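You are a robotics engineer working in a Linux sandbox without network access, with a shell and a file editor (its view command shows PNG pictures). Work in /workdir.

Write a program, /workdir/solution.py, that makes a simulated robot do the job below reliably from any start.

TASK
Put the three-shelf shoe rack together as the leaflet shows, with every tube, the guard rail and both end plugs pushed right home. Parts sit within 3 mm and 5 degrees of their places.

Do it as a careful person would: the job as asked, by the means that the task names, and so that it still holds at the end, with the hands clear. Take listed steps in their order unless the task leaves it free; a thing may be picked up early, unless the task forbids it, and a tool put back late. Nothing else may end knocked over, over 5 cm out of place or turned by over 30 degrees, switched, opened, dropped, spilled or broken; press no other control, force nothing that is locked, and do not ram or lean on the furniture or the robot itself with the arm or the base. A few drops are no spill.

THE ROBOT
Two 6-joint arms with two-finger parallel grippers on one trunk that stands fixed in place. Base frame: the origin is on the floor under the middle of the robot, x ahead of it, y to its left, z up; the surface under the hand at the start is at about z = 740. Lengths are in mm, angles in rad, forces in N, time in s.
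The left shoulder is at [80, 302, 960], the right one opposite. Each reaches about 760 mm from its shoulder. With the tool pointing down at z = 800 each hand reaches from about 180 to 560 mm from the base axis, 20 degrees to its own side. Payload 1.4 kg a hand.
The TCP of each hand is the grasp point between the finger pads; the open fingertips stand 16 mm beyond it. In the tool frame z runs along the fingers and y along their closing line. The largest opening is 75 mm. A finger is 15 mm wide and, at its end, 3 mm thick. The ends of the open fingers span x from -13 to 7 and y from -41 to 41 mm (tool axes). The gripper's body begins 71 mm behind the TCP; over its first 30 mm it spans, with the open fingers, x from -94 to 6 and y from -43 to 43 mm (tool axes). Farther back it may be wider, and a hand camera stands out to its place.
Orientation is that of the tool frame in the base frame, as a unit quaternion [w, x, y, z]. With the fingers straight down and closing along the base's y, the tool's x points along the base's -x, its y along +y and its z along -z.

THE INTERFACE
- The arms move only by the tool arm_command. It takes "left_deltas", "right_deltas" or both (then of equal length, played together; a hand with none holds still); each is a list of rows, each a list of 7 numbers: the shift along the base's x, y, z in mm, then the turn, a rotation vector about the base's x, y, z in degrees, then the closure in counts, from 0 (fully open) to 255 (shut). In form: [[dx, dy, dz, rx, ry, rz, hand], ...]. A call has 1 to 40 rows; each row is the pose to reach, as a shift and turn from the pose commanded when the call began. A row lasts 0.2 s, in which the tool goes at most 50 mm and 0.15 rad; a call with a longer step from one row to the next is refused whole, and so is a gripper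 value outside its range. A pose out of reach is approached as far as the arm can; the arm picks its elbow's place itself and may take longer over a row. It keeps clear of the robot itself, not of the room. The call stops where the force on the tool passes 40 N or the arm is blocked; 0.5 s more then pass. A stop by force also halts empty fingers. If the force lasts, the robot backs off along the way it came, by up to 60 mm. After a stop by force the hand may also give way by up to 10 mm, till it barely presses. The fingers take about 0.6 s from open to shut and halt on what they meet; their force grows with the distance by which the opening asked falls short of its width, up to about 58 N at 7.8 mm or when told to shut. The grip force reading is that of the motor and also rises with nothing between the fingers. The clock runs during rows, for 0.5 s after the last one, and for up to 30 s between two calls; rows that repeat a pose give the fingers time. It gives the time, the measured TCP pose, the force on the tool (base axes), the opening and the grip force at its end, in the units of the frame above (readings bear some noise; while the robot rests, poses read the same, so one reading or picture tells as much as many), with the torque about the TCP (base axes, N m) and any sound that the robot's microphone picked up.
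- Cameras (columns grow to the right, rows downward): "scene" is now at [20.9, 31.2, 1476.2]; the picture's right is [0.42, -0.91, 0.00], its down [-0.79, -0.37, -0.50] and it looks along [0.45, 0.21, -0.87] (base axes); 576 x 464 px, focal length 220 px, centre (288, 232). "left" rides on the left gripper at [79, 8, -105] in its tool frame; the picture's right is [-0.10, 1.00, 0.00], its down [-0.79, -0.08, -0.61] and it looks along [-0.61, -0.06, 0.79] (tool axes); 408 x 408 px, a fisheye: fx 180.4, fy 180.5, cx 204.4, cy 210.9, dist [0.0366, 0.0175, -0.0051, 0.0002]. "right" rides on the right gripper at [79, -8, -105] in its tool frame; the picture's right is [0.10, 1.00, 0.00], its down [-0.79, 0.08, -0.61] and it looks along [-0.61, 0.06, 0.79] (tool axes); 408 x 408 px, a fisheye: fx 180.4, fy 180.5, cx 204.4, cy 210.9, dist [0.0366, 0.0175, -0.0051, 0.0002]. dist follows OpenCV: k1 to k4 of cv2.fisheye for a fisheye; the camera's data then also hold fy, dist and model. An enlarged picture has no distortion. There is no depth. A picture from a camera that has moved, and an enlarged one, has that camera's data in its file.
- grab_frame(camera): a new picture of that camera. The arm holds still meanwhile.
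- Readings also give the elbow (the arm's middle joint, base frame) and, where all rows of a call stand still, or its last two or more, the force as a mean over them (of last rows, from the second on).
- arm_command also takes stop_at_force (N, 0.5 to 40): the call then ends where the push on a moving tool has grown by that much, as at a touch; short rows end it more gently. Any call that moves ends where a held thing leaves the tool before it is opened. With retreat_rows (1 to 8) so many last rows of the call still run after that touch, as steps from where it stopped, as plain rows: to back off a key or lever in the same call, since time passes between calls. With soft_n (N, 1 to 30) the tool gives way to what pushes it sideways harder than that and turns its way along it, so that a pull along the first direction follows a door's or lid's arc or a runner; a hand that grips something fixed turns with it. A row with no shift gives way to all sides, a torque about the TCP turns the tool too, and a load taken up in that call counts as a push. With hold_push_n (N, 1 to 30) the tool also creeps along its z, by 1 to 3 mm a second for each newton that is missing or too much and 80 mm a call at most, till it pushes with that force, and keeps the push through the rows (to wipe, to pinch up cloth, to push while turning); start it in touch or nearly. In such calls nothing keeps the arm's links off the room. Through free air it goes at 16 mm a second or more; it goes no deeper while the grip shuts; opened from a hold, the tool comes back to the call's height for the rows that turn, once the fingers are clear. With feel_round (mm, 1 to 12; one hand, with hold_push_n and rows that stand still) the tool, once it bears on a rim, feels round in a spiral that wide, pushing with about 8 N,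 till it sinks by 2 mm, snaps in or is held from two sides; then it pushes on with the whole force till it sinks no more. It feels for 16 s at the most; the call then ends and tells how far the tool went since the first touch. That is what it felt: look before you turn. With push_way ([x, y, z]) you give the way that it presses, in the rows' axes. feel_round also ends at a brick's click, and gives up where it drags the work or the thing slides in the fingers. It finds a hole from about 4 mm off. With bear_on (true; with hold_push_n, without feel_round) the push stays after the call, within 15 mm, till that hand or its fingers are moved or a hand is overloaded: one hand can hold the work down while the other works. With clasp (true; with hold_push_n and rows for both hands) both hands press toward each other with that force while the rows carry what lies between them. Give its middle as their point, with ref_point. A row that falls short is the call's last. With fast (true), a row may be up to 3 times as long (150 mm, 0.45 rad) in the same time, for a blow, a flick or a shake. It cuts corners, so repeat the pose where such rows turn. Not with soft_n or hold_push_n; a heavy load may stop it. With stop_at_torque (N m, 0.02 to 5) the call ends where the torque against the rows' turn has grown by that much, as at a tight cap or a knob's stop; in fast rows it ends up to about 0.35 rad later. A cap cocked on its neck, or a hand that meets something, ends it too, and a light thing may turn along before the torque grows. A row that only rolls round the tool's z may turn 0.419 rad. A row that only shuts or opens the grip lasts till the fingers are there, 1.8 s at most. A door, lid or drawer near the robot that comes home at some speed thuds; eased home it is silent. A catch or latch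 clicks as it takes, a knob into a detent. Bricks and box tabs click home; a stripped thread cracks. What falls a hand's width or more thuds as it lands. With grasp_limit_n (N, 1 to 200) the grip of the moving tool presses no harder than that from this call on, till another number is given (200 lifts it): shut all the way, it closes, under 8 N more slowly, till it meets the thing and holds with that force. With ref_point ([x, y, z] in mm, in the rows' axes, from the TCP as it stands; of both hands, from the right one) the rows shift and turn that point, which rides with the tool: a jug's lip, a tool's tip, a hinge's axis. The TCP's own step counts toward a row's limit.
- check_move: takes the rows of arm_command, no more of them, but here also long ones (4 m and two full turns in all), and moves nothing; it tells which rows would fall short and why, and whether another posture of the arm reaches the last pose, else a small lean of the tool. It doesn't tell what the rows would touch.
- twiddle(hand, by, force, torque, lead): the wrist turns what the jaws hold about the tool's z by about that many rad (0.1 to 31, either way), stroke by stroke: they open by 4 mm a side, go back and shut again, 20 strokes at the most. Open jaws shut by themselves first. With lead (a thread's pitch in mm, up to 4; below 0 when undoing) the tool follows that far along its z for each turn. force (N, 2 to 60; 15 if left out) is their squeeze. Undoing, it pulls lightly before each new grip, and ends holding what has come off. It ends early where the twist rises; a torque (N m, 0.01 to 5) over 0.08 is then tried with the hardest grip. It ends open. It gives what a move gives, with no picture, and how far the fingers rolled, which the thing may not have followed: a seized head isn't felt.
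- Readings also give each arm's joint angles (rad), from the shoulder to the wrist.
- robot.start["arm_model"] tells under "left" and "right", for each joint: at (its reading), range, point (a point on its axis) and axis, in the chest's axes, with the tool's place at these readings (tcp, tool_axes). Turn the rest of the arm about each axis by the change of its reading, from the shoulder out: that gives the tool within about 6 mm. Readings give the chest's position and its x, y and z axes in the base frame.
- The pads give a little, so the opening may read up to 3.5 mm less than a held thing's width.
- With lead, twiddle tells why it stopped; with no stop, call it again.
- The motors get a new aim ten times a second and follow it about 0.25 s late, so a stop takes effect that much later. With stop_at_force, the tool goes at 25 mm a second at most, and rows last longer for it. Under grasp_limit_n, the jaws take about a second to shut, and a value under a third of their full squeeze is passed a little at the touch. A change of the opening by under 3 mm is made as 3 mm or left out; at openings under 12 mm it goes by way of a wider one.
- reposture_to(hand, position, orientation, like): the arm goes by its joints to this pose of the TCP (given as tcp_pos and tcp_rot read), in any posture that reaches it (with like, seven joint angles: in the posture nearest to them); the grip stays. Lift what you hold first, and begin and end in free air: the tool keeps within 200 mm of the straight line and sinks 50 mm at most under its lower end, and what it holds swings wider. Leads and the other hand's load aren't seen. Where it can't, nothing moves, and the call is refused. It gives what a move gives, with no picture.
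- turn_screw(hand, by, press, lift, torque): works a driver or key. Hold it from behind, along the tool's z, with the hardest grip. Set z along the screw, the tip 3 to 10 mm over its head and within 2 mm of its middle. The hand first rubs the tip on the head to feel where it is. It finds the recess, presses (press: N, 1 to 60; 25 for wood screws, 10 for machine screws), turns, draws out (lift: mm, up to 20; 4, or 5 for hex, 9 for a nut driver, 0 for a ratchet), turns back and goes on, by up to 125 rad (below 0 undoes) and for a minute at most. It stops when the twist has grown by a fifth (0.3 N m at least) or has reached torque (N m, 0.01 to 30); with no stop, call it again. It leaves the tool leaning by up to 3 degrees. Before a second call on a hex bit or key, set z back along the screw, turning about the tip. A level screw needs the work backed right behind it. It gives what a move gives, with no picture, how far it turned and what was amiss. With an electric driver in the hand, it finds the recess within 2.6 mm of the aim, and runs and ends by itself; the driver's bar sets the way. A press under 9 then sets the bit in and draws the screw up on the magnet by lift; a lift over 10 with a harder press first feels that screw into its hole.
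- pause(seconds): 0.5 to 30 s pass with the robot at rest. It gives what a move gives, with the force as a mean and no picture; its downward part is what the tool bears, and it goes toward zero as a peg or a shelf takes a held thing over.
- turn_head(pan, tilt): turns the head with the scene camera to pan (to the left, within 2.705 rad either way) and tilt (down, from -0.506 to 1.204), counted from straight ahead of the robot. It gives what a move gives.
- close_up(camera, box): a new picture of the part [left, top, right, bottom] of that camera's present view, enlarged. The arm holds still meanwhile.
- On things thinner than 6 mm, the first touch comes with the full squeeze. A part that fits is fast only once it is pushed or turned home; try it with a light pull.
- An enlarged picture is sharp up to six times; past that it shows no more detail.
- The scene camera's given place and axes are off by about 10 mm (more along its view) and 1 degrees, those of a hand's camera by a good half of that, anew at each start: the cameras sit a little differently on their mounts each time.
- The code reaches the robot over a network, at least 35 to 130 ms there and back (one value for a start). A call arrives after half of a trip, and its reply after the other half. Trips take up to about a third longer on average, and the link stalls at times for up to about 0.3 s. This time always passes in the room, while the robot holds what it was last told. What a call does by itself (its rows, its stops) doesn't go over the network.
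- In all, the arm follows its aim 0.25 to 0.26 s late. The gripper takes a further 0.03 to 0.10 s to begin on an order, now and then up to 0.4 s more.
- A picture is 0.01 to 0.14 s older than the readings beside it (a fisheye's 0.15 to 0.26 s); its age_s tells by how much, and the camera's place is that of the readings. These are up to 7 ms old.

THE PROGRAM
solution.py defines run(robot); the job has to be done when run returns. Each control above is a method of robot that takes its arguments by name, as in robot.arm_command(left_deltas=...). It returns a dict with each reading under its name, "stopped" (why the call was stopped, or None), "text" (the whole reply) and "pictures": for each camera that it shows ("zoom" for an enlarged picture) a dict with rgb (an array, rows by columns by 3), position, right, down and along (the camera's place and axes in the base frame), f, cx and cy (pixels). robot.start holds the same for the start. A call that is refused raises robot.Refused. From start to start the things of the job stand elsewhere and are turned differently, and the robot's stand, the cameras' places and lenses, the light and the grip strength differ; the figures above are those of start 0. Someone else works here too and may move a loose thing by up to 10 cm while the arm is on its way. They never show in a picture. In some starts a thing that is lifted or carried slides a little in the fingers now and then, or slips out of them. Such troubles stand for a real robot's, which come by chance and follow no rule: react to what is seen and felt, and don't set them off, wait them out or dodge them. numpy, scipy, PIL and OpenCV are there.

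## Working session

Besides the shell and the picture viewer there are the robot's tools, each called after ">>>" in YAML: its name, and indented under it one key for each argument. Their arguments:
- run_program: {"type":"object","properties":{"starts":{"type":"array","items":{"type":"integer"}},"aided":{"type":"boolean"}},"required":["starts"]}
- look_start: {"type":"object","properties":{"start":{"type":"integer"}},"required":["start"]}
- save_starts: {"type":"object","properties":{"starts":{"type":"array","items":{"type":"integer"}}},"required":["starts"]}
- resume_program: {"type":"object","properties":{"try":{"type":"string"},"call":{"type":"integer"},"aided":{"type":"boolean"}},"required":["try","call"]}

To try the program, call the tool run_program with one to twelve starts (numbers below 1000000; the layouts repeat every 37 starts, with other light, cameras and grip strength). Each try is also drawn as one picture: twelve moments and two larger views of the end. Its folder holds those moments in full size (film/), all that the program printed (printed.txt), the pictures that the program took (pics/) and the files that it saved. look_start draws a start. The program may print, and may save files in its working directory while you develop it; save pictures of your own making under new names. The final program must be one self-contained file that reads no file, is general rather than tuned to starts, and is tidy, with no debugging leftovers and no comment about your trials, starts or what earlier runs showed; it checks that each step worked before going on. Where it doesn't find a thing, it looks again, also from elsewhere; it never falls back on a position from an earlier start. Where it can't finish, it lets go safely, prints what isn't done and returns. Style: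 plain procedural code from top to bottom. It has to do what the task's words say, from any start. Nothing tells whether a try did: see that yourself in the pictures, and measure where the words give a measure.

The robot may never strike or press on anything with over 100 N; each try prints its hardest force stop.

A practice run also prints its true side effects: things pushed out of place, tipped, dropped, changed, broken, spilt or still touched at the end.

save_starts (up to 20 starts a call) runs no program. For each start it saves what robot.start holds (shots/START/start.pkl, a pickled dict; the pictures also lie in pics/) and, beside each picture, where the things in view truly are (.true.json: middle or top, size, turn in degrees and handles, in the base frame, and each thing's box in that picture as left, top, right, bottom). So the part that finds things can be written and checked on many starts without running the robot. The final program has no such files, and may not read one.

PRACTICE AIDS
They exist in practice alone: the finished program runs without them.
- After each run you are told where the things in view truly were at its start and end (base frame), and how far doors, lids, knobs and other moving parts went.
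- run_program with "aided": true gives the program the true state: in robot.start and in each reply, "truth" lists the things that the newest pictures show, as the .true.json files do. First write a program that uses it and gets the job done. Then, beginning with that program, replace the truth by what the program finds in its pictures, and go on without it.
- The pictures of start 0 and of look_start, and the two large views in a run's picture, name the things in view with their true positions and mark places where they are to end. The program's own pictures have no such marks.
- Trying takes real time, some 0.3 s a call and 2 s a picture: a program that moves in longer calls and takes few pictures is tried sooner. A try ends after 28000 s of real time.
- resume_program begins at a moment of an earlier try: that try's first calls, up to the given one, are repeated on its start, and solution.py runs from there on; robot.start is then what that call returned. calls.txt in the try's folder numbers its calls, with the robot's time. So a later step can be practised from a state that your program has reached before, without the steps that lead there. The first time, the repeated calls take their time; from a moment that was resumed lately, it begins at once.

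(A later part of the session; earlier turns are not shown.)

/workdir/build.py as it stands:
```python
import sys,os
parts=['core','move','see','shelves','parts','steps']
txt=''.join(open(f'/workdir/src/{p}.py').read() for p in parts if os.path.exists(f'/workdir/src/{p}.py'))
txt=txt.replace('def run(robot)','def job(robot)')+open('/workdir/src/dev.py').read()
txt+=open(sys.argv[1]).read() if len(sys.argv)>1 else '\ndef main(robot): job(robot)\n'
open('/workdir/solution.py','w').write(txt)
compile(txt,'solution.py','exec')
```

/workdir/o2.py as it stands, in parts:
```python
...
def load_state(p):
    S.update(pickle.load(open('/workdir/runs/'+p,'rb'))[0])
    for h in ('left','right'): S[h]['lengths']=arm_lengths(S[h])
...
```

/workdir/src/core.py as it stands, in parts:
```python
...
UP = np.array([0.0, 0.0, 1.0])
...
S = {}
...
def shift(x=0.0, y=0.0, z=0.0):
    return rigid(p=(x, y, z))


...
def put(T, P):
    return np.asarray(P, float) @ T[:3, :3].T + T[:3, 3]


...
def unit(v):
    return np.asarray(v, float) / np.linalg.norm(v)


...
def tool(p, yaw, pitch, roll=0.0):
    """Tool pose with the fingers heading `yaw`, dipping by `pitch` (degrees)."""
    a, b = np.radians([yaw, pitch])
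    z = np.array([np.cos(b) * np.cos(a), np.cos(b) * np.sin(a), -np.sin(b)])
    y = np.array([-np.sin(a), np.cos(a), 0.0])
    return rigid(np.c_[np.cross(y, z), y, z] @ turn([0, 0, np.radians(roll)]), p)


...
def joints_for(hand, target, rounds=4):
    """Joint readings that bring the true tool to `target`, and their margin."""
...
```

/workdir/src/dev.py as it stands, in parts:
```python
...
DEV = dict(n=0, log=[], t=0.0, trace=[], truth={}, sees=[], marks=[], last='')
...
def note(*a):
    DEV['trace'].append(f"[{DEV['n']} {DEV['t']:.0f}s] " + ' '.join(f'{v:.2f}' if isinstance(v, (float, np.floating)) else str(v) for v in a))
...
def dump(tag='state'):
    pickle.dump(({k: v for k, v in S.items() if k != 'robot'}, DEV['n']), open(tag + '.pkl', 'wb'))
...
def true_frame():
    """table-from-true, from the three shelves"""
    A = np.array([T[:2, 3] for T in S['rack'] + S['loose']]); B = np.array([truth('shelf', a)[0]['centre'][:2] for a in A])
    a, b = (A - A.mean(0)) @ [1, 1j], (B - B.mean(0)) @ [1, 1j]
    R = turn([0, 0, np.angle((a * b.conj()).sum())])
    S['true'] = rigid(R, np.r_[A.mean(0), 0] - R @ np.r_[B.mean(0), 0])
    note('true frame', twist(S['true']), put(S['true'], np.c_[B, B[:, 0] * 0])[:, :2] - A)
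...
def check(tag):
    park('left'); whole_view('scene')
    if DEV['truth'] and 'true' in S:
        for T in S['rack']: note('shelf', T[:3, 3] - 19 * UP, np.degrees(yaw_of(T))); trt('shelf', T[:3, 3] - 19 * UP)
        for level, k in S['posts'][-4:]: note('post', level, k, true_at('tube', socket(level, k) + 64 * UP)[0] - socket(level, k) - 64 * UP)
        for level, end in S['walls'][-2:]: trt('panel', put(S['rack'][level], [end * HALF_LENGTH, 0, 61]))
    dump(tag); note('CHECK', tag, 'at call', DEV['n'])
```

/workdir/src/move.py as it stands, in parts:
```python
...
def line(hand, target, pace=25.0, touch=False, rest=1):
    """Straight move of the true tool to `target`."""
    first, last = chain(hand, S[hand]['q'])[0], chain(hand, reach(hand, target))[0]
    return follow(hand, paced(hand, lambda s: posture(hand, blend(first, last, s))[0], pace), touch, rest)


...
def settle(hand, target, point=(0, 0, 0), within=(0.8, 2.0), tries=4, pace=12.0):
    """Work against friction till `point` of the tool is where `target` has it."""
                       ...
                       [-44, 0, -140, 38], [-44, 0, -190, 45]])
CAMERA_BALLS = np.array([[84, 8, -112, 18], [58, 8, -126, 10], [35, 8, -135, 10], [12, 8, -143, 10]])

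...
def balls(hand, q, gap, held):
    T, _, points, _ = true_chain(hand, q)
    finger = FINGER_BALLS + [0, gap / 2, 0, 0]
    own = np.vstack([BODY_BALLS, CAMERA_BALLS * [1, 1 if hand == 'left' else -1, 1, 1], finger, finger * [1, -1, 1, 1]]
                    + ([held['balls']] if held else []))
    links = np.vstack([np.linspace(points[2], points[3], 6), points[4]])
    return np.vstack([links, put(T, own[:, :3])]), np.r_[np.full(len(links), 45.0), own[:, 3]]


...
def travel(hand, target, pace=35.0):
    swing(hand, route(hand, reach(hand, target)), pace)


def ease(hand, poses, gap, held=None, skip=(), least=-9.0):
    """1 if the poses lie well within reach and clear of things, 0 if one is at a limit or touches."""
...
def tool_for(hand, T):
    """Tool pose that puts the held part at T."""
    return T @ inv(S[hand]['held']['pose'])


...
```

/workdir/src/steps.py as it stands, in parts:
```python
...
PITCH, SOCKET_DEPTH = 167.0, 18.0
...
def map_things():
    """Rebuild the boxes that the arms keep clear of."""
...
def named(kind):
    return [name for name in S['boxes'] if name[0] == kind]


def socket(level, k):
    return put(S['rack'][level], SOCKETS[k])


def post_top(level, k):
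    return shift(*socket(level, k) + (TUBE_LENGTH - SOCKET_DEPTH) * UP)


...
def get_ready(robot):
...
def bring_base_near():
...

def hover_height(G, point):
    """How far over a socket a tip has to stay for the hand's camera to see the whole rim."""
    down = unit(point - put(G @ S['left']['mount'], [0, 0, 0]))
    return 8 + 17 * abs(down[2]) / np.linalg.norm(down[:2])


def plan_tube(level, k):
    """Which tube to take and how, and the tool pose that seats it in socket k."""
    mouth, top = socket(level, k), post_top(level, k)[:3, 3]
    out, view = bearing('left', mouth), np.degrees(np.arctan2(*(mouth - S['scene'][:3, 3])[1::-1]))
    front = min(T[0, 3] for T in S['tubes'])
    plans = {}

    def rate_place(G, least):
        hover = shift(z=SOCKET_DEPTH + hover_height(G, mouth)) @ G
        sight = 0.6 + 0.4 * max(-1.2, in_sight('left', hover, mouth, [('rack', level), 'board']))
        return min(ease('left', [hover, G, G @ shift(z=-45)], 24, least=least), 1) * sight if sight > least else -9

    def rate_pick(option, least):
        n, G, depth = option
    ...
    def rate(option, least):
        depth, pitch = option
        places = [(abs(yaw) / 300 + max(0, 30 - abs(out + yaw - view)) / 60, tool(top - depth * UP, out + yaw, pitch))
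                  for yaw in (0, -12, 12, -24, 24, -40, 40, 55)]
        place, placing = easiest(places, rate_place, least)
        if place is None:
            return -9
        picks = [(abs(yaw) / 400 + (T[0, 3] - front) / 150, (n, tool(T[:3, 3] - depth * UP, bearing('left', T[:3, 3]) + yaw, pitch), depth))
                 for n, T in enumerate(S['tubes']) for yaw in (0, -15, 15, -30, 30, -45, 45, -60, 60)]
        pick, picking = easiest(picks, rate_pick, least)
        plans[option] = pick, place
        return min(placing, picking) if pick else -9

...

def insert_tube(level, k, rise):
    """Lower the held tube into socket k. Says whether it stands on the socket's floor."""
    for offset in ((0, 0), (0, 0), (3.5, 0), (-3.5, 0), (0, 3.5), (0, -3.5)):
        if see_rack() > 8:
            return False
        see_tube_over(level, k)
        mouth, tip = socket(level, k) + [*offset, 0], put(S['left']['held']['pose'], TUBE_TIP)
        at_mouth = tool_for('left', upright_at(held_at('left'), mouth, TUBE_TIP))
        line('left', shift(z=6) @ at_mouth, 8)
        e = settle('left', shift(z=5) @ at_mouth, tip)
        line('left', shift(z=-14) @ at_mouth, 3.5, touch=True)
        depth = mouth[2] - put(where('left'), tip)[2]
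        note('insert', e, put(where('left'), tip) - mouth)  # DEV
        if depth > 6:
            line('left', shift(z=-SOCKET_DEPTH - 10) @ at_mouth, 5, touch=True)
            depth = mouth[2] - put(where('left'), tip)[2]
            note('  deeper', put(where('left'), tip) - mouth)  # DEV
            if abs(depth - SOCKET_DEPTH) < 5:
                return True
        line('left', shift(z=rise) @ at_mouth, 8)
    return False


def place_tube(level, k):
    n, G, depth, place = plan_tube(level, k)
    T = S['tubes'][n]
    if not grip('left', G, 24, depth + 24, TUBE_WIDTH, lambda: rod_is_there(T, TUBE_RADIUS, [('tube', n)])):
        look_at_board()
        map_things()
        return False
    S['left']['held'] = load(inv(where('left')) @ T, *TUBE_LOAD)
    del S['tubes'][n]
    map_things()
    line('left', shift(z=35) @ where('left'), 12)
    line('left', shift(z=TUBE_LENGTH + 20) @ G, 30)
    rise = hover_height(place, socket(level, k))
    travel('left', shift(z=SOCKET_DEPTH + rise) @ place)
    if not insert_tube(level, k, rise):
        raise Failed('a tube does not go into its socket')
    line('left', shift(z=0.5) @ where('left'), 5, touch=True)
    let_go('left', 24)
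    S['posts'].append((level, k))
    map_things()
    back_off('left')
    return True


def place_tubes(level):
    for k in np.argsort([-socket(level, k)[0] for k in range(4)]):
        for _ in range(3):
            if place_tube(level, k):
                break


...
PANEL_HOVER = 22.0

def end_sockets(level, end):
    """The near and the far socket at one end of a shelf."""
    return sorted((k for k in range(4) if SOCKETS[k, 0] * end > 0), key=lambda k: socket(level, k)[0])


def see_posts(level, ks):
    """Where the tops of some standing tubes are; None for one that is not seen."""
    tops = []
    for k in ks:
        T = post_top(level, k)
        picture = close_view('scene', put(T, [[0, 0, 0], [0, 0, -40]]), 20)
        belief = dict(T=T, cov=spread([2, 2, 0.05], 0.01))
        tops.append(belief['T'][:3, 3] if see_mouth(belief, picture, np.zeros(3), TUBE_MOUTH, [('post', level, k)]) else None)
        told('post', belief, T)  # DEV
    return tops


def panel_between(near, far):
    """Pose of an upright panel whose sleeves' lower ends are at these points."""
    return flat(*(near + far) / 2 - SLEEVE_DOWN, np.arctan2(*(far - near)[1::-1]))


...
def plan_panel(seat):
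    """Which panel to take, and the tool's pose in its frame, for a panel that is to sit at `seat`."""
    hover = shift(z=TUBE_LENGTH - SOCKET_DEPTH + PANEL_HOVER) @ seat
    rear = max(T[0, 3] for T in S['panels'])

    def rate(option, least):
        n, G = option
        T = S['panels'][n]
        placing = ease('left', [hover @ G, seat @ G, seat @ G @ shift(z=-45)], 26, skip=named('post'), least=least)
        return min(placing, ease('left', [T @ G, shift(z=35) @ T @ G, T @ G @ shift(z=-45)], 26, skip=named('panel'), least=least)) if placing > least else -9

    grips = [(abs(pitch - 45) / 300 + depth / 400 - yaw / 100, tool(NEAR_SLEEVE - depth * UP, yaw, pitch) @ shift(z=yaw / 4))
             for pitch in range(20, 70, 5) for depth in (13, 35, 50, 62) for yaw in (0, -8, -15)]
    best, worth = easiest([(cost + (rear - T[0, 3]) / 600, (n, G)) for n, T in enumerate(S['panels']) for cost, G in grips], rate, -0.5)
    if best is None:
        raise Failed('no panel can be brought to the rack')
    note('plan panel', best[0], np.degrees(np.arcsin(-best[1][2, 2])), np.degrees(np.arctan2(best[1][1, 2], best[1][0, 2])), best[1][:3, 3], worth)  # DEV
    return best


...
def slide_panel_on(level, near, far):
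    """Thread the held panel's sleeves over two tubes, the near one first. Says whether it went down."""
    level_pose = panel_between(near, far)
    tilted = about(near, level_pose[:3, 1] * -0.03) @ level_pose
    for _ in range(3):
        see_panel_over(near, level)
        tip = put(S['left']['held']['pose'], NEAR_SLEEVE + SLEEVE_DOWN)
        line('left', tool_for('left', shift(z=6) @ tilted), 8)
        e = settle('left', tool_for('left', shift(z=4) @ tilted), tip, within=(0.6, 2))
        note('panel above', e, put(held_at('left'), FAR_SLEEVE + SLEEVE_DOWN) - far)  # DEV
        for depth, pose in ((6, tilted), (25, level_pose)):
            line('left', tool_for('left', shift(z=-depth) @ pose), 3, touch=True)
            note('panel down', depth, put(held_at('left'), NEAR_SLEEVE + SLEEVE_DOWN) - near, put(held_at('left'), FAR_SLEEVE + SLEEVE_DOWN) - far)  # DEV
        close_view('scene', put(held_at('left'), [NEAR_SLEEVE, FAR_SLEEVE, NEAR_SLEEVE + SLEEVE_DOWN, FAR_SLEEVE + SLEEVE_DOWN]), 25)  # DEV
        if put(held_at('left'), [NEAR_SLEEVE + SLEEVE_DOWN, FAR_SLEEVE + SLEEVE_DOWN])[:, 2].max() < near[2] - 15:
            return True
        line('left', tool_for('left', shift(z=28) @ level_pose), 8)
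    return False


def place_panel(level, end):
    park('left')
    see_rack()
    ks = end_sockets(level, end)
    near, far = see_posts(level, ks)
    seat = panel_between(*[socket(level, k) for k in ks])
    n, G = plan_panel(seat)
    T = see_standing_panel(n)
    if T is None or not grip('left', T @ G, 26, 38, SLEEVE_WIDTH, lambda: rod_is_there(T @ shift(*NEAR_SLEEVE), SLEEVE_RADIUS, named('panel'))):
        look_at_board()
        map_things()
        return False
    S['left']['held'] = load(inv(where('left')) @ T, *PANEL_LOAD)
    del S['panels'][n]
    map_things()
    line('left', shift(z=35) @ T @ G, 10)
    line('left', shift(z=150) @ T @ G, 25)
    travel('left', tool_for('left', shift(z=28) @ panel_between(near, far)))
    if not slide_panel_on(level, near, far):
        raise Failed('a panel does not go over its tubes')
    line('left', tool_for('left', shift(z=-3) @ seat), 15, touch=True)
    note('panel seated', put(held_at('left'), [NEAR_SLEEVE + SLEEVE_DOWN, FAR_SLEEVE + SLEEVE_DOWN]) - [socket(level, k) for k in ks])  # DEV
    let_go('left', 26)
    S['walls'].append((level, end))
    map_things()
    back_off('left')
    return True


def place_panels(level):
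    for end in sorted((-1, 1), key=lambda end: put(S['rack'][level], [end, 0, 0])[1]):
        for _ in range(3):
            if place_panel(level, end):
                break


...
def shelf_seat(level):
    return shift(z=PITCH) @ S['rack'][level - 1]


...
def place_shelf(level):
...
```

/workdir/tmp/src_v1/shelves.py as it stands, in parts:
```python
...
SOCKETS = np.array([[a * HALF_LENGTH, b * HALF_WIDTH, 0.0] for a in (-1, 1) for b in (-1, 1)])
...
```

View /workdir/tmp/a.png

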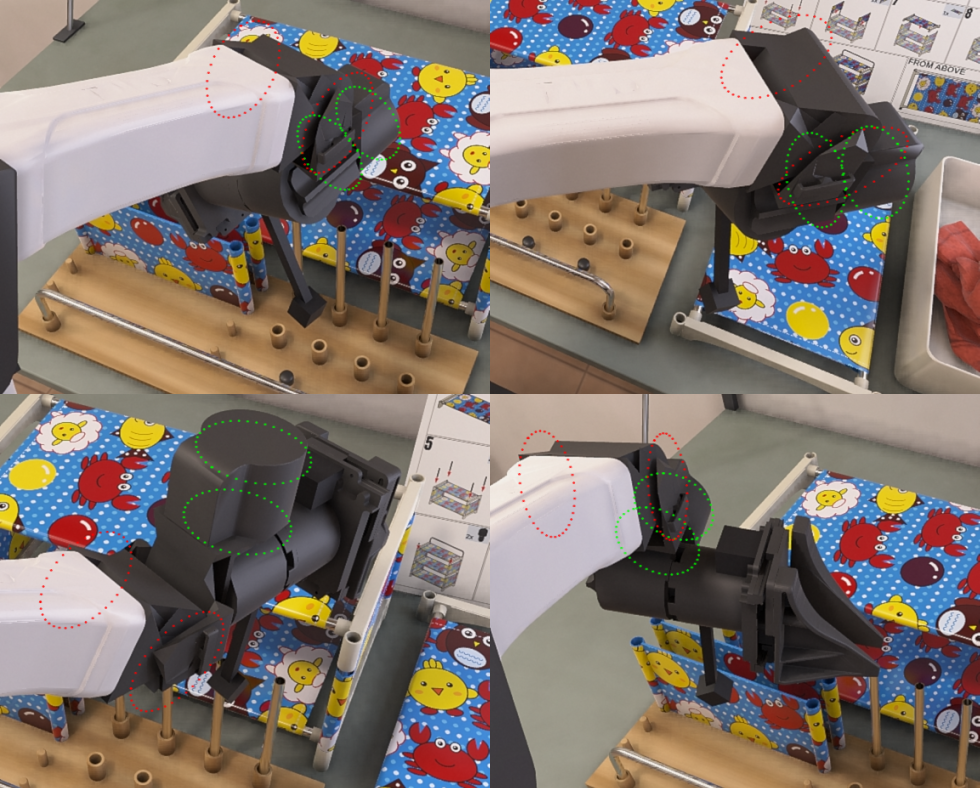

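```bash
cd /workdir; python3 - <<'E'
s=open('/workdir/src/move.py').read()
s=s.replace("""    links = np.vstack([np.linspace(points[2], points[3], 6), points[4]])
    return np.vstack([links, put(T, own[:, :3])]), np.r_[np.full(len(links), 45.0), own[:, 3]]""","""    motor = points[4] + 22 * unit(points[4] - put(T, WRIST))
    links = np.vstack([np.linspace(points[2], points[3], 6), motor])
    return np.vstack([links, put(T, own[:, :3])]), np.r_[np.full(len(links), 44.0), own[:, 3]]""")
s=s.replace("CAMERA_BALLS = np","WRIST = np.array([-44, 0, -166.0])\nCAMERA_BALLS = np")
open('/workdir/src/move.py','w').write(s)
s=open('/workdir/src/steps.py').read()
old=s[s.index("def hover_height"):s.index("def plan_tube")]
s=s.replace(old,'''def beside_socket(level, k):
    """Shift from a seated part to a place outside the socket, where the cameras see both its tip and the rim."""
    return shift(*np.sign(SOCKETS[k, 0]) * 20 * S['rack'][level][:3, 0] + (SOCKET_DEPTH + 12) * UP)


''')
s=s.replace("hover = shift(z=SOCKET_DEPTH + hover_height(G, mouth)) @ G","hover = beside_socket(level, k) @ G")
s=s.replace("    front = min(T[0, 3] for T in S['tubes'])\n    plans = {}","    order = [(T[0, 3] if level else -T[1, 3]) for T in S['tubes']]\n    plans = {}")
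s=s.replace("(T[0, 3] - front) / 150, (n, tool(T[:3, 3] - depth","(order[n] - min(order)) / 250, (n, tool(T[:3, 3] - depth")
s=s.replace("""    rise = hover_height(place, socket(level, k))
    travel('left', shift(z=SOCKET_DEPTH + rise) @ place)
    if not insert_tube(level, k, rise):""","""    travel('left', beside_socket(level, k) @ place)
    if not insert_tube(level, k):""")
s=s.replace("def insert_tube(level, k, rise):","def insert_tube(level, k):")
s=s.replace("        line('left', shift(z=rise) @ at_mouth, 8)\n","        line('left', shift(z=12) @ at_mouth, 8)\n        line('left', beside_socket(level, k) @ shift(z=-SOCKET_DEPTH) @ at_mouth, 8)\n")
s=s.replace("        line('left', shift(z=6) @ at_mouth, 8)\n        e = settle('left', shift(z=5)","        line('left', shift(z=9) @ at_mouth, 6)\n        e = settle('left', shift(z=6)")
s=s.replace("shift(z=-SOCKET_DEPTH - 10) @ at_mouth","shift(z=-SOCKET_DEPTH - 7) @ at_mouth")
s=s.replace("    for k in np.argsort([-socket(level, k)[0] for k in range(4)]):","    for k in [k for end in ends_from_right(level) for k in end_sockets(level, end)[::-1]]:")
s=s.replace("    for end in sorted((-1, 1), key=lambda end: put(S['rack'][level], [end, 0, 0])[1]):","    for end in ends_from_right(level):")
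old=s[s.index("def end_sockets"):s.index("def see_posts")]
s=s.replace(old,'')
s=s.replace("def post_top(",'''def ends_from_right(level):
    return sorted((-1, 1), key=lambda end: end * S['rack'][level][1, 0])


'''+old+"def post_top(")
s=s.replace("(rear - T[0, 3]) / 600","(rear - T[0, 3]) / 80")
s=s.replace("for yaw in (0, -8, -15)]","for yaw in (0, -6, -11, -15)]")
s=s.replace("""    line('left', shift(z=150) @ T @ G, 25)
    travel('left', tool_for('left', shift(z=28) @ panel""","""    travel('left', tool_for('left', shift(z=PANEL_HOVER) @ panel""").replace("shift(z=28) @ level_pose","shift(z=PANEL_HOVER) @ level_pose")
open('/workdir/src/steps.py','w').write(s)
E
cat > tmp/f4.py <<'E'
exec(open('/workdir/o2.py').read())
import time
for dx,dr in ((0,0),(-50,-50),(-100,-88),(-150,-138)):
    load_state('024_start7/base.pkl')
    for kind in ('panels','tubes','loose'): S[kind]=[shift(x=dx)@T for T in S[kind]]
    S['rail']=shift(x=dx)@S['rail']; S['rack']=[shift(x=dr,y=40*(dx<-60))@T for T in S['rack']]; S['board']=np.array(S['board'])+[dx,dx,0,0]; map_things()
    print('layout',dx)
    for level in (0,1):
      for k in [k for end in ends_from_right(level) for k in end_sockets(level, end)[::-1]]:
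        t=time.time()
        try: n,G,depth,place=plan_tube(level,k)
        except Failed: print('fail'); continue
        print('  ',np.round(S['tubes'][n][:2,3]-[dx,0]),round(np.degrees(np.arctan2(G[1,2],G[0,2]))),DEV['trace'][-1][7:],round(time.time()-t,1)); del S['tubes'][n]; S['posts'].append((level,k)); map_things()
      for end in ends_from_right(level):
        ks=end_sockets(level,end); seat=panel_between(*[socket(level,k) for k in ks]); t=time.time()
        try: n,G=plan_panel(seat)
        except Failed: print('fail'); continue
        print('  ',round(S['panels'][n][0,3]-dx),DEV['trace'][-1][7:],round(time.time()-t,1),end='')
        for P in (S['panels'][n]@G, shift(z=169)@seat@G): e=ease('left',[P],26,skip=named('panel')+named('post')); print('   ',round(e,2),round(joints_for('left',P)[1],2),S['nearest'],end='')
        print(); del S['panels'][n]; S['walls'].append((level,end)); map_things()
      S['rack'].append(shelf_seat(level+1)); del S['loose'][0]; map_things()
E
python3 tmp/f4.py | sed 's/np.int64//g'
```

```text
layout 0
   [415. 283.] -3 plan tube 0 3 (45, 25) 0.83 0.2
   [471. 283.] -17 plan tube 0 2 (32, 65) 0.88 0.1
   [414. 233.] -11 plan tube 0 1 (32, 25) 0.86 0.1
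   [471. 231.] -9 plan tube 0 0 (32, 45) 0.67 0.1
   474 plan panel 3 55.00 -6.00 [-114.96    0.09  -11.77] 0.45 0.5    0.57 0.58 (('tube', 0), (13))    1.0 0.22 (('tube', 2), (17))
   436 plan panel 2 50.00 -15.00 [-116.43    0.62  -10.13] 0.52 0.5    0.72 0.73 (('tube', 1), (13))    1.0 0.2 (('post', 0, 0), (7))
   [414. 128.] 34 plan tube 1 3 (45, 10) 0.26 0.7
   [415. 180.] -19 plan tube 1 2 (32, 50) 1.00 0.0
   [471. 127.] -23 plan tube 1 1 (45, 10) 0.32 0.7
   [470. 180.] -1 plan tube 1 0 (32, 45) 0.93 0.0
   399 plan panel 0 35.00 -6.00 [-115.32    0.13  -49.14] 0.43 0.5    0.82 0.32 (('rack', 1), (6))    0.65 0.06 (('post', 1, 2), (13))
fail
layout -50
   [415. 283.] -3 plan tube 0 3 (32, 35) 0.91 0.1
   [471. 283.] -18 plan tube 0 2 (32, 60) 0.93 0.1
   [414. 233.] -12 plan tube 0 1 (32, 35) 0.90 0.1
   [471. 231.] -11 plan tube 0 0 (32, 45) 0.65 0.1
   474 plan panel 3 65.00 -6.00 [-114.73    0.07  -11.64] 0.84 0.2    1.0 0.66 (('tube', 0), (13))    1.0 0.17 (('tube', 2), (17))
   436 plan panel 2 60.00 -15.00 [-115.91    0.49   -9.75] 0.77 0.3    1.0 0.8 (('tube', 1), (13))    1.0 0.19 (('post', 0, 0), (7))
   [414. 128.] 1 plan tube 1 3 (53, 20) 0.76 0.4
   [415. 180.] -21 plan tube 1 2 (32, 50) 1.00 0.0
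   [470. 180.] -33 plan tube 1 1 (32, 20) 0.49 0.9
   [471. 127.] 4 plan tube 1 0 (32, 45) 0.81 0.5
   399 plan panel 0 35.00 -11.00 [-116.31    0.43  -33.42] 0.57 0.5    0.8 0.39 ('rail', (13))    1.0 0.19 (('post', 1, 2), (13))
   362 plan panel 0 40.00 0.00 [-114.1    0.   -50. ] -0.39 0.4    0.26 0.16 ('rail', (13))    0.36 0.03 (('post', 1, 0), (7))
layout -100
   [471. 283.] -3 plan tube 0 3 (32, 50) 0.96 0.0
   [415. 283.] -34 plan tube 0 2 (32, 60) 0.89 0.1
   [414. 233.] -15 plan tube 0 1 (32, 40) 0.91 0.1
   [471. 231.] -12 plan tube 0 0 (32, 50) 0.82 0.0
   474 plan panel 3 65.00 -6.00 [-114.73    0.07  -11.64] 0.84 0.2    1.0 0.67 (('tube', 0), (13))    1.0 0.34 (('tube', 2), (22))
   436 plan panel 2 60.00 -15.00 [-115.91    0.49   -9.75] 0.76 0.4    0.99 0.73 (('tube', 1), (13))    1.0 0.13 (('post', 0, 0), (7))
   [414. 128.] -4 plan tube 1 3 (32, 30) 0.86 0.2
   [415. 180.] -25 plan tube 1 2 (32, 50) 1.00 0.0
   [470. 180.] -36 plan tube 1 1 (45, 25) 0.82 0.3
   [471. 127.] -29 plan tube 1 0 (32, 50) 0.96 0.0
   399 plan panel 0 40.00 -11.00 [-116.17    0.4   -33.23] 0.74 0.4    0.95 0.4 ('rail', (13))    1.0 0.26 (('post', 1, 2), (13))
fail
layout -150
   [471. 283.] -4 plan tube 0 3 (32, 50) 0.96 0.0
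   [415. 283.] -35 plan tube 0 2 (32, 60) 0.86 0.2
   [414. 233.] -18 plan tube 0 1 (32, 50) 0.95 0.0
   [471. 231.] -15 plan tube 0 0 (32, 50) 0.82 0.0
   474 plan panel 3 65.00 -6.00 [-114.73    0.07  -11.64] 0.84 0.2    1.0 0.68 (('tube', 0), (13))    1.0 0.36 (('tube', 2), (22))
   436 plan panel 2 65.00 -11.00 [-115.24    0.22  -10.51] 0.79 0.3    1.0 0.59 (('tube', 1), (13))    1.0 0.13 (('post', 0, 0), (7))
   [415. 180.] -30 plan tube 1 3 (32, 40) 0.91 0.1
   [414. 128.] -40 plan tube 1 2 (32, 50) 1.00 0.0
   [470. 180.] -40 plan tube 1 1 (32, 30) 0.86 0.1
   [471. 127.] -18 plan tube 1 0 (32, 50) 0.96 0.0
   399 plan panel 0 45.00 -11.00 [-116.01    0.37  -33.06] 0.80 0.3    1.0 0.38 ('rail', (13))    1.0 0.17 (('post', 1, 2), (7))
fail
```

```bash
cd /workdir; python3 - <<'E'
s=open('/workdir/src/steps.py').read()
s=s.replace("    rear = max(T[0, 3] for T in S['panels'])\n","    rows = np.array([T[0, 3] for T in S['panels']])\n    wanted = rows.min() if len(rows) == 3 else rows.max()\n")
s=s.replace("(rear - T[0, 3]) / 80","abs(wanted - T[0, 3]) / 80")
s=s.replace('''for a panel that is to sit at `seat`."""''','''for a panel that is to sit at `seat`.
    The outer panels go first: only the inner ones allow the flat grip that the upper level needs."""''')
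open('/workdir/src/steps.py','w').write(s)
E
python3 tmp/f4.py | sed 's/np.int64//g' | grep -v "plan tube 0"
```

```text
layout 0
   474 plan panel 3 55.00 -6.00 [-114.96    0.09  -11.77] 0.45 0.5    0.57 0.58 (('tube', 0), (13))    1.0 0.22 (('tube', 2), (17))
   362 plan panel 1 50.00 0.00 [-114.1    0.   -13. ] 0.95 0.0    1.0 0.37 ('rail', (17))    1.0 0.36 (('post', 0, 0), (7))
   [414. 128.] 34 plan tube 1 3 (45, 10) 0.26 0.7
   [415. 180.] -19 plan tube 1 2 (32, 50) 1.00 0.0
   [471. 127.] -23 plan tube 1 1 (45, 10) 0.32 0.6
   [470. 180.] -1 plan tube 1 0 (32, 45) 0.93 0.0
   436 plan panel 1 25.00 -15.00 [-117.38    0.88  -11.42] 0.32 0.6    0.56 0.38 (('rack', 1), (6))    1.0 0.24 (('post', 1, 2), (13))
   399 plan panel 0 30.00 -11.00 [-116.44    0.45  -48.62] 0.10 0.4    0.58 0.39 ('board', (13))    0.38 0.04 (('post', 1, 0), (13))
layout -50
   474 plan panel 3 65.00 -6.00 [-114.73    0.07  -11.64] 0.84 0.2    1.0 0.66 (('tube', 0), (13))    1.0 0.17 (('tube', 2), (17))
   362 plan panel 1 50.00 0.00 [-114.1    0.   -13. ] 0.95 0.0    1.0 0.34 ('rail', (17))    1.0 0.62 (('post', 0, 0), (7))
   [414. 128.] 1 plan tube 1 3 (53, 20) 0.76 0.4
   [415. 180.] -21 plan tube 1 2 (32, 50) 1.00 0.0
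   [470. 180.] -33 plan tube 1 1 (32, 20) 0.49 0.9
   [471. 127.] 4 plan tube 1 0 (32, 45) 0.81 0.4
   436 plan panel 1 30.00 -15.00 [-117.24    0.84  -11.12] 0.54 0.5    0.78 0.47 (('rack', 1), (6))    1.0 0.23 (('post', 1, 2), (13))
   399 plan panel 0 35.00 -11.00 [-116.31    0.43  -48.42] 0.20 0.4    0.8 0.39 ('rail', (13))    0.46 0.05 (('post', 1, 0), (13))
layout -100
   474 plan panel 3 65.00 -6.00 [-114.73    0.07  -11.64] 0.84 0.2    1.0 0.67 (('tube', 0), (13))    1.0 0.34 (('tube', 2), (22))
   362 plan panel 1 50.00 0.00 [-114.1    0.   -13. ] 0.95 0.0    1.0 0.31 ('rail', (17))    1.0 0.57 (('post', 0, 0), (7))
   [414. 128.] -4 plan tube 1 3 (32, 30) 0.86 0.1
   [415. 180.] -25 plan tube 1 2 (32, 50) 1.00 0.0
   [470. 180.] -36 plan tube 1 1 (45, 25) 0.82 0.3
   [471. 127.] -29 plan tube 1 0 (32, 50) 0.96 0.0
   436 plan panel 1 35.00 -15.00 [-117.07    0.8   -10.85] 0.78 0.2    1.0 0.48 (('rack', 1), (6))    1.0 0.27 (('post', 1, 2), (13))
   399 plan panel 0 35.00 -11.00 [-116.31    0.43  -60.42] -0.13 0.4    0.6 0.29 ('board', (13))    0.56 0.06 (('post', 1, 0), (7))
layout -150
   474 plan panel 3 65.00 -6.00 [-114.73    0.07  -11.64] 0.84 0.2    1.0 0.68 (('tube', 0), (13))    1.0 0.36 (('tube', 2), (22))
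   362 plan panel 1 55.00 0.00 [-114.1    0.   -13. ] 0.93 0.0    1.0 0.38 ('rail', (17))    1.0 0.44 (('post', 0, 0), (7))
   [415. 180.] -30 plan tube 1 3 (32, 40) 0.91 0.1
   [414. 128.] -40 plan tube 1 2 (32, 50) 1.00 0.0
   [470. 180.] -40 plan tube 1 1 (32, 30) 0.86 0.1
   [471. 127.] -18 plan tube 1 0 (32, 50) 0.96 0.0
   436 plan panel 1 40.00 -11.00 [-116.17    0.4   -11.23] 0.84 0.2    1.0 0.37 (('rack', 1), (6))    1.0 0.2 (('post', 1, 2), (13))
   399 plan panel 0 45.00 0.00 [-114.1    0.   -62. ] -0.47 0.5    0.88 0.18 (('rack', 1), (6))    0.46 0.05 (('post', 1, 0), (7))
```

```bash
cd /workdir; sed -i "s/\[T @ G, shift(z=35) @ T @ G, T @ G @ shift(z=-45)\]/[T @ G, shift(z=38) @ T @ G]/" src/steps.py; python3 tmp/f4.py | sed 's/np.int64//g' | grep -v "plan tube"
```

```text
layout 0
   474 plan panel 3 55.00 -11.00 [-115.65    0.3   -10.75] 0.49 0.5    0.66 0.68 (('tube', 1), (13))    1.0 0.24 (('tube', 2), (17))
   362 plan panel 1 50.00 0.00 [-114.1    0.   -13. ] 0.95 0.0    1.0 0.37 ('rail', (17))    1.0 0.36 (('post', 0, 0), (7))
   399 plan panel 0 25.00 -6.00 [-115.45    0.14  -12.37] 0.38 0.5    1.0 0.12 (('rack', 1), (6))    1.0 0.17 (('post', 1, 2), (13))
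   436 plan panel 0 20.00 -15.00 [-117.5     0.91  -11.72] 0.10 0.3    0.37 0.3 (('rack', 1), (6))    0.59 0.06 (('post', 1, 0), (13))
layout -50
   474 plan panel 3 65.00 -6.00 [-114.73    0.07  -11.64] 0.84 0.1    1.0 0.66 (('tube', 0), (13))    1.0 0.17 (('tube', 2), (17))
   362 plan panel 1 50.00 0.00 [-114.1    0.   -13. ] 0.95 0.0    1.0 0.34 ('rail', (17))    1.0 0.62 (('post', 0, 0), (7))
   436 plan panel 1 30.00 -15.00 [-117.24    0.84  -11.12] 0.54 0.5    0.78 0.47 (('rack', 1), (6))    1.0 0.23 (('post', 1, 2), (13))
   399 plan panel 0 30.00 -6.00 [-115.39    0.14  -34.25] 0.80 0.1    1.0 0.15 (('rack', 1), (6))    1.0 0.19 (('post', 1, 0), (13))
layout -100
   474 plan panel 3 65.00 -6.00 [-114.73    0.07  -11.64] 0.84 0.1    1.0 0.67 (('tube', 0), (13))    1.0 0.34 (('tube', 2), (22))
   362 plan panel 1 50.00 0.00 [-114.1    0.   -13. ] 0.95 0.0    1.0 0.31 ('rail', (17))    1.0 0.57 (('post', 0, 0), (7))
   436 plan panel 1 35.00 -15.00 [-117.07    0.8   -10.85] 0.78 0.2    1.0 0.48 (('rack', 1), (6))    1.0 0.27 (('post', 1, 2), (13))
   399 plan panel 0 35.00 -6.00 [-115.32    0.13  -49.14] 0.40 0.3    1.0 0.16 ('board', (13))    0.62 0.07 (('post', 1, 0), (13))
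layout -150
   474 plan panel 3 65.00 -6.00 [-114.73    0.07  -11.64] 0.84 0.1    1.0 0.68 (('tube', 0), (13))    1.0 0.36 (('tube', 2), (22))
   362 plan panel 1 50.00 0.00 [-114.1    0.   -13. ] 0.95 0.0    1.0 0.24 ('rail', (17))    1.0 0.54 (('post', 0, 0), (7))
   436 plan panel 1 40.00 -11.00 [-116.17    0.4   -11.23] 0.84 0.1    1.0 0.37 (('rack', 1), (6))    1.0 0.2 (('post', 1, 2), (13))
   399 plan panel 0 35.00 -11.00 [-116.31    0.43  -60.42] 0.30 0.4    0.6 0.14 ('board', (13))    0.75 0.09 (('post', 1, 0), (7))
```

```bash
cd /workdir; cat > e18.py <<'E'
def main(robot):
    get_ready(robot); true_frame(); dump('ready'); note('CHECK ready', DEV['n'])
    bring_base_near(); check('base')
    place_tubes(0); check('tubes0')
    place_panels(0); check('panels0')
    place_shelf(1); check('shelf1')
    place_tubes(1); check('tubes1')
    place_panels(1); check('panels1')
E
python3 build.py e18.py
```

```text
(no output)
```

>>> run_program:
  starts: [7,16,8]
  aided: true

```text
start 7: the program ran to its end; ended at 314 s after 233 calls; force stops 0; side effects: none; picture: runs/031_start7/film.png
truly, at the start (base frame, mm): printed rack shelf middle [645.0, 340.0, 759.0], turned -90.0 degrees; printed rack shelf middle [550.0, 750.0, 759.0], turned 0.0 degrees; printed rack shelf middle [550.0, -70.0, 759.0], turned 0.0 degrees; upright rack tube middle [409.0, 294.0, 833.0], turned -90.0 degrees; upright rack tube middle [409.0, 243.0, 833.0], turned -90.0 degrees; upright rack tube middle [409.0, 191.0, 833.0], turned -90.0 degrees; upright rack tube middle [409.0, 138.0, 833.0], turned -90.0 degrees; upright rack tube middle [465.0, 294.0, 833.0], turned -90.0 degrees; upright rack tube middle [465.0, 242.0, 833.0], turned -90.0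 degrees; upright rack tube middle [465.0, 191.0, 833.0], turned -90.0 degrees; upright rack tube middle [465.0, 138.0, 833.0], turned -90.0 degrees; stiff rack panel middle [359.0, 465.0, 812.0], turned -90.0 degrees; stiff rack panel middle [396.0, 465.0, 812.0], turned -90.0 degrees; stiff rack panel middle [433.0, 465.0, 812.0], turned -90.0 degrees; stiff rack panel middle [470.0, 465.0, 812.0], turned -90.0 degrees; rack end plug middle [359.0, 260.0, 766.0], turned -90.0 degrees
truly, at the end (base frame, mm): printed rack shelf middle [622.0, 304.0, 759.0], turned -91.0 degrees; printed rack shelf middle [557.0, 758.0, 759.0], turned 0.0 degrees; printed rack shelf middle [550.0, -70.0, 759.0], turned 0.0 degrees; upright rack tube middle [734.0, 92.0, 842.0], turned -117.0 degrees; upright rack tube middle [739.0, 515.0, 842.0], turned -74.0 degrees; upright rack tube middle [409.0, 191.0, 833.0], turned -90.0 degrees; upright rack tube middle [409.0, 138.0, 833.0], turned -90.0 degrees; upright rack tube middle [506.0, 94.0, 842.0], turned -99.0 degrees; upright rack tube middle [510.0, 517.0, 842.0], turned -1.0 degrees; upright rack tube middle [465.0, 191.0, 833.0], turned -90.0 degrees; upright rack tube middle [465.0, 138.0, 833.0], turned -90.0 degrees; stiff rack panel middle [359.0, 465.0, 812.0], turned -90.0 degrees; stiff rack panel middle [396.0, 465.0, 812.0], turned -90.0 degrees; stiff rack panel middle [433.0, 465.0, 812.0], turned -90.0 degrees; stiff rack panel middle [470.0, 465.0, 812.0], turned -90.0 degrees; bent guard rail middle [321.0, 340.0, 792.0], turned -90.0 degrees
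3, in main
    place_tubes(1); check('tubes1')
    ~~~~~~~~~~~^^^
  File "solution.py", line 1528, in place_tubes
    for k in [k for end in ends_from_right(level) for k in end_sockets(level, end)[::-1]]:
                           ~~~~~~~~~~~~~~~^^^^^^^
  File "solution.py", line 1216, in ends_from_right
    return sorted((-1, 1), key=lambda end: end * S['rack'][level][1, 0])
  File "solution.py", line 1216, in <lambda>
    return sorted((-1, 1), key=lambda end: end * S['rack'][level][1, 0])
                                                 ~~~~~~~~~^^^^^^^
IndexError: list index out of range

start 16: the program ran to its end; ended at 260 s after 174 calls; force stops 0; side effects: rack panel is still touched; picture: runs/031_start16/film.png
truly, at the start (base frame, mm): printed rack shelf middle [551.0, 353.0, 759.0], turned -93.0 degrees; printed rack shelf middle [479.0, 768.0, 759.0], turned -3.0 degrees; printed rack shelf middle [452.0, -65.0, 759.0], turned 0.0 degrees; upright rack tube middle [309.0, 294.0, 833.0], turned -90.0 degrees; upright rack tube middle [309.0, 243.0, 833.0], turned -90.0 degrees; upright rack tube middle [309.0, 191.0, 833.0], turned -90.0 degrees; upright rack tube middle [309.0, 139.0, 833.0], turned -90.0 degrees; upright rack tube middle [365.0, 294.0, 833.0], turned -90.0 degrees; upright rack tube middle [365.0, 242.0, 833.0], turned -90.0 degrees; upright rack tube middle [365.0, 191.0, 833.0], turned -90.0 degrees; upright rack tube middle [365.0, 138.0, 833.0], turned -90.0 degrees; stiff rack panel middle [261.0, 465.0, 813.0], turned -85.0 degrees; stiff rack panel middle [296.0, 465.0, 812.0], turned -90.0 degrees; stiff rack panel middle [333.0, 465.0, 812.0], turned -90.0 degrees; stiff rack panel middle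 [370.0, 465.0, 812.0], turned -90.0 degrees; rack end plug middle [259.0, 260.0, 766.0], turned -90.0 degrees
truly, at the end (base frame, mm): printed rack shelf middle [554.0, 302.0, 759.0], turned -89.0 degrees; printed rack shelf middle [479.0, 768.0, 759.0], turned -3.0 degrees; printed rack shelf middle [452.0, -65.0, 759.0], turned 0.0 degrees; upright rack tube middle [670.0, 92.0, 842.0], turned -104.0 degrees; upright rack tube middle [309.0, 191.0, 833.0], turned -90.0 degrees; upright rack tube middle [309.0, 139.0, 833.0], turned -90.0 degrees; upright rack tube middle [442.0, 90.0, 842.0], turned -102.0 degrees; upright rack tube middle [438.0, 512.0, 842.0], turned 6.0 degrees; upright rack tube middle [365.0, 191.0, 833.0], turned -90.0 degrees; upright rack tube middle [365.0, 138.0, 833.0], turned -90.0 degrees; stiff rack panel middle [261.0, 465.0, 813.0], turned -85.0 degrees; stiff rack panel middle [296.0, 465.0, 812.0], turned -90.0 degrees; stiff rack panel middle [333.0, 465.0, 812.0], turned -90.0 degrees; stiff rack panel middle [370.0, 465.0, 846.0], turned -90.0 degrees; rack end plug middle [259.0, 260.0, 766.0], turned -90.0 degrees; rack end plug middle [259.0, 180.0, 766.0], turned -90.0 degrees
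ne 1664, in place_panels
    if place_panel(level, end):
       ~~~~~~~~~~~^^^^^^^^^^^^
  File "solution.py", line 1649, in place_panel
    travel('left', tool_for('left', shift(z=PANEL_HOVER) @ panel_between(near, far)))
    ~~~~~~^^^^^^^^^^^^^^^^^^^^^^^^^^^^^^^^^^^^^^^^^^^^^^^^^^^^^^^^^^^^^^^^^^^^^^^^^^^
  File "solution.py", line 458, in travel
    swing(hand, route(hand, reach(hand, target)), pace)
                ~~~~~^^^^^^^^^^^^^^^^^^^^^^^^^^^
  File "solution.py", line 452, in route
    raise Failed(f'the {hand} arm finds no free way')
<run_path>.Failed: the left arm finds no free way

start 8: the program ran to its end; ended at 150 s after 103 calls; force stops 0; side effects: none; picture: runs/031_start8/film.png
truly, at the start (base frame, mm): printed rack shelf middle [501.0, 358.0, 759.0], turned -88.0 degrees; printed rack shelf middle [400.0, 750.0, 759.0], turned 0.0 degrees; printed rack shelf middle [410.0, -70.0, 759.0], turned 0.0 degrees; upright rack tube middle [261.0, 304.0, 833.0], turned -91.0 degrees; upright rack tube middle [260.0, 252.0, 833.0], turned -91.0 degrees; upright rack tube middle [260.0, 200.0, 833.0], turned -91.0 degrees; upright rack tube middle [259.0, 148.0, 833.0], turned -91.0 degrees; upright rack tube middle [317.0, 303.0, 833.0], turned -91.0 degrees; upright rack tube middle [316.0, 251.0, 833.0], turned -91.0 degrees; upright rack tube middle [316.0, 200.0, 833.0], turned -91.0 degrees; upright rack tube middle [315.0, 147.0, 833.0], turned -91.0 degrees; stiff rack panel middle [213.0, 475.0, 812.0], turned -91.0 degrees; stiff rack panel middle [250.0, 476.0, 812.0], turned -91.0 degrees; stiff rack panel middle [287.0, 474.0, 812.0], turned -91.0 degrees; stiff rack panel middle [324.0, 474.0, 812.0], turned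 -91.0 degrees; rack end plug middle [210.0, 270.0, 766.0], turned -91.0 degrees
truly, at the end (base frame, mm): printed rack shelf middle [501.0, 358.0, 759.0], turned -88.0 degrees; printed rack shelf middle [400.0, 750.0, 759.0], turned 0.0 degrees; printed rack shelf middle [410.0, -70.0, 759.0], turned 0.0 degrees; upright rack tube middle [623.0, 151.0, 842.0], turned -103.0 degrees; upright rack tube middle [260.0, 252.0, 833.0], turned -91.0 degrees; upright rack tube middle [260.0, 200.0, 833.0], turned -91.0 degrees; upright rack tube middle [259.0, 148.0, 833.0], turned -91.0 degrees; upright rack tube middle [395.0, 142.0, 842.0], turned -86.0 degrees; upright rack tube middle [316.0, 251.0, 833.0], turned -91.0 degrees; upright rack tube middle [316.0, 200.0, 833.0], turned -91.0 degrees; upright rack tube middle [315.0, 147.0, 833.0], turned -91.0 degrees; stiff rack panel middle [213.0, 475.0, 812.0], turned -91.0 degrees; stiff rack panel middle [250.0, 476.0, 812.0], turned -91.0 degrees; stiff rack panel middle [287.0, 474.0, 812.0], turned -91.0 degrees; stiff rack panel middle [324.0, 474.0, 812.0], turned -91.0 degrees; rack end plug middle [210.0, 270.0, 766.0], turned -91.0 degrees
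24, TUBE_WIDTH, lambda: rod_is_there(T, TUBE_RADIUS, [('tube', n)])):
           ~~~~^^^^^^^^^^^^^^^^^^^^^^^^^^^^^^^^^^^^^^^^^^^^^^^^^^^^^^^^^^^^^^^^^^^^^^^^^^^^^^^^^^^^^^^^^^^^
  File "solution.py", line 1306, in grip
    travel(hand, shift(z=rise) @ G)
    ~~~~~~^^^^^^^^^^^^^^^^^^^^^^^^^
  File "solution.py", line 458, in travel
    swing(hand, route(hand, reach(hand, target)), pace)
    ~~~~~^^^^^^^^^^^^^^^^^^^^^^^^^^^^^^^^^^^^^^^^^^^^^^
  File "solution.py", line 337, in swing
    raise Failed(f'the {hand} arm was stopped on its way')
<run_path>.Failed: the left arm was stopped on its way
```

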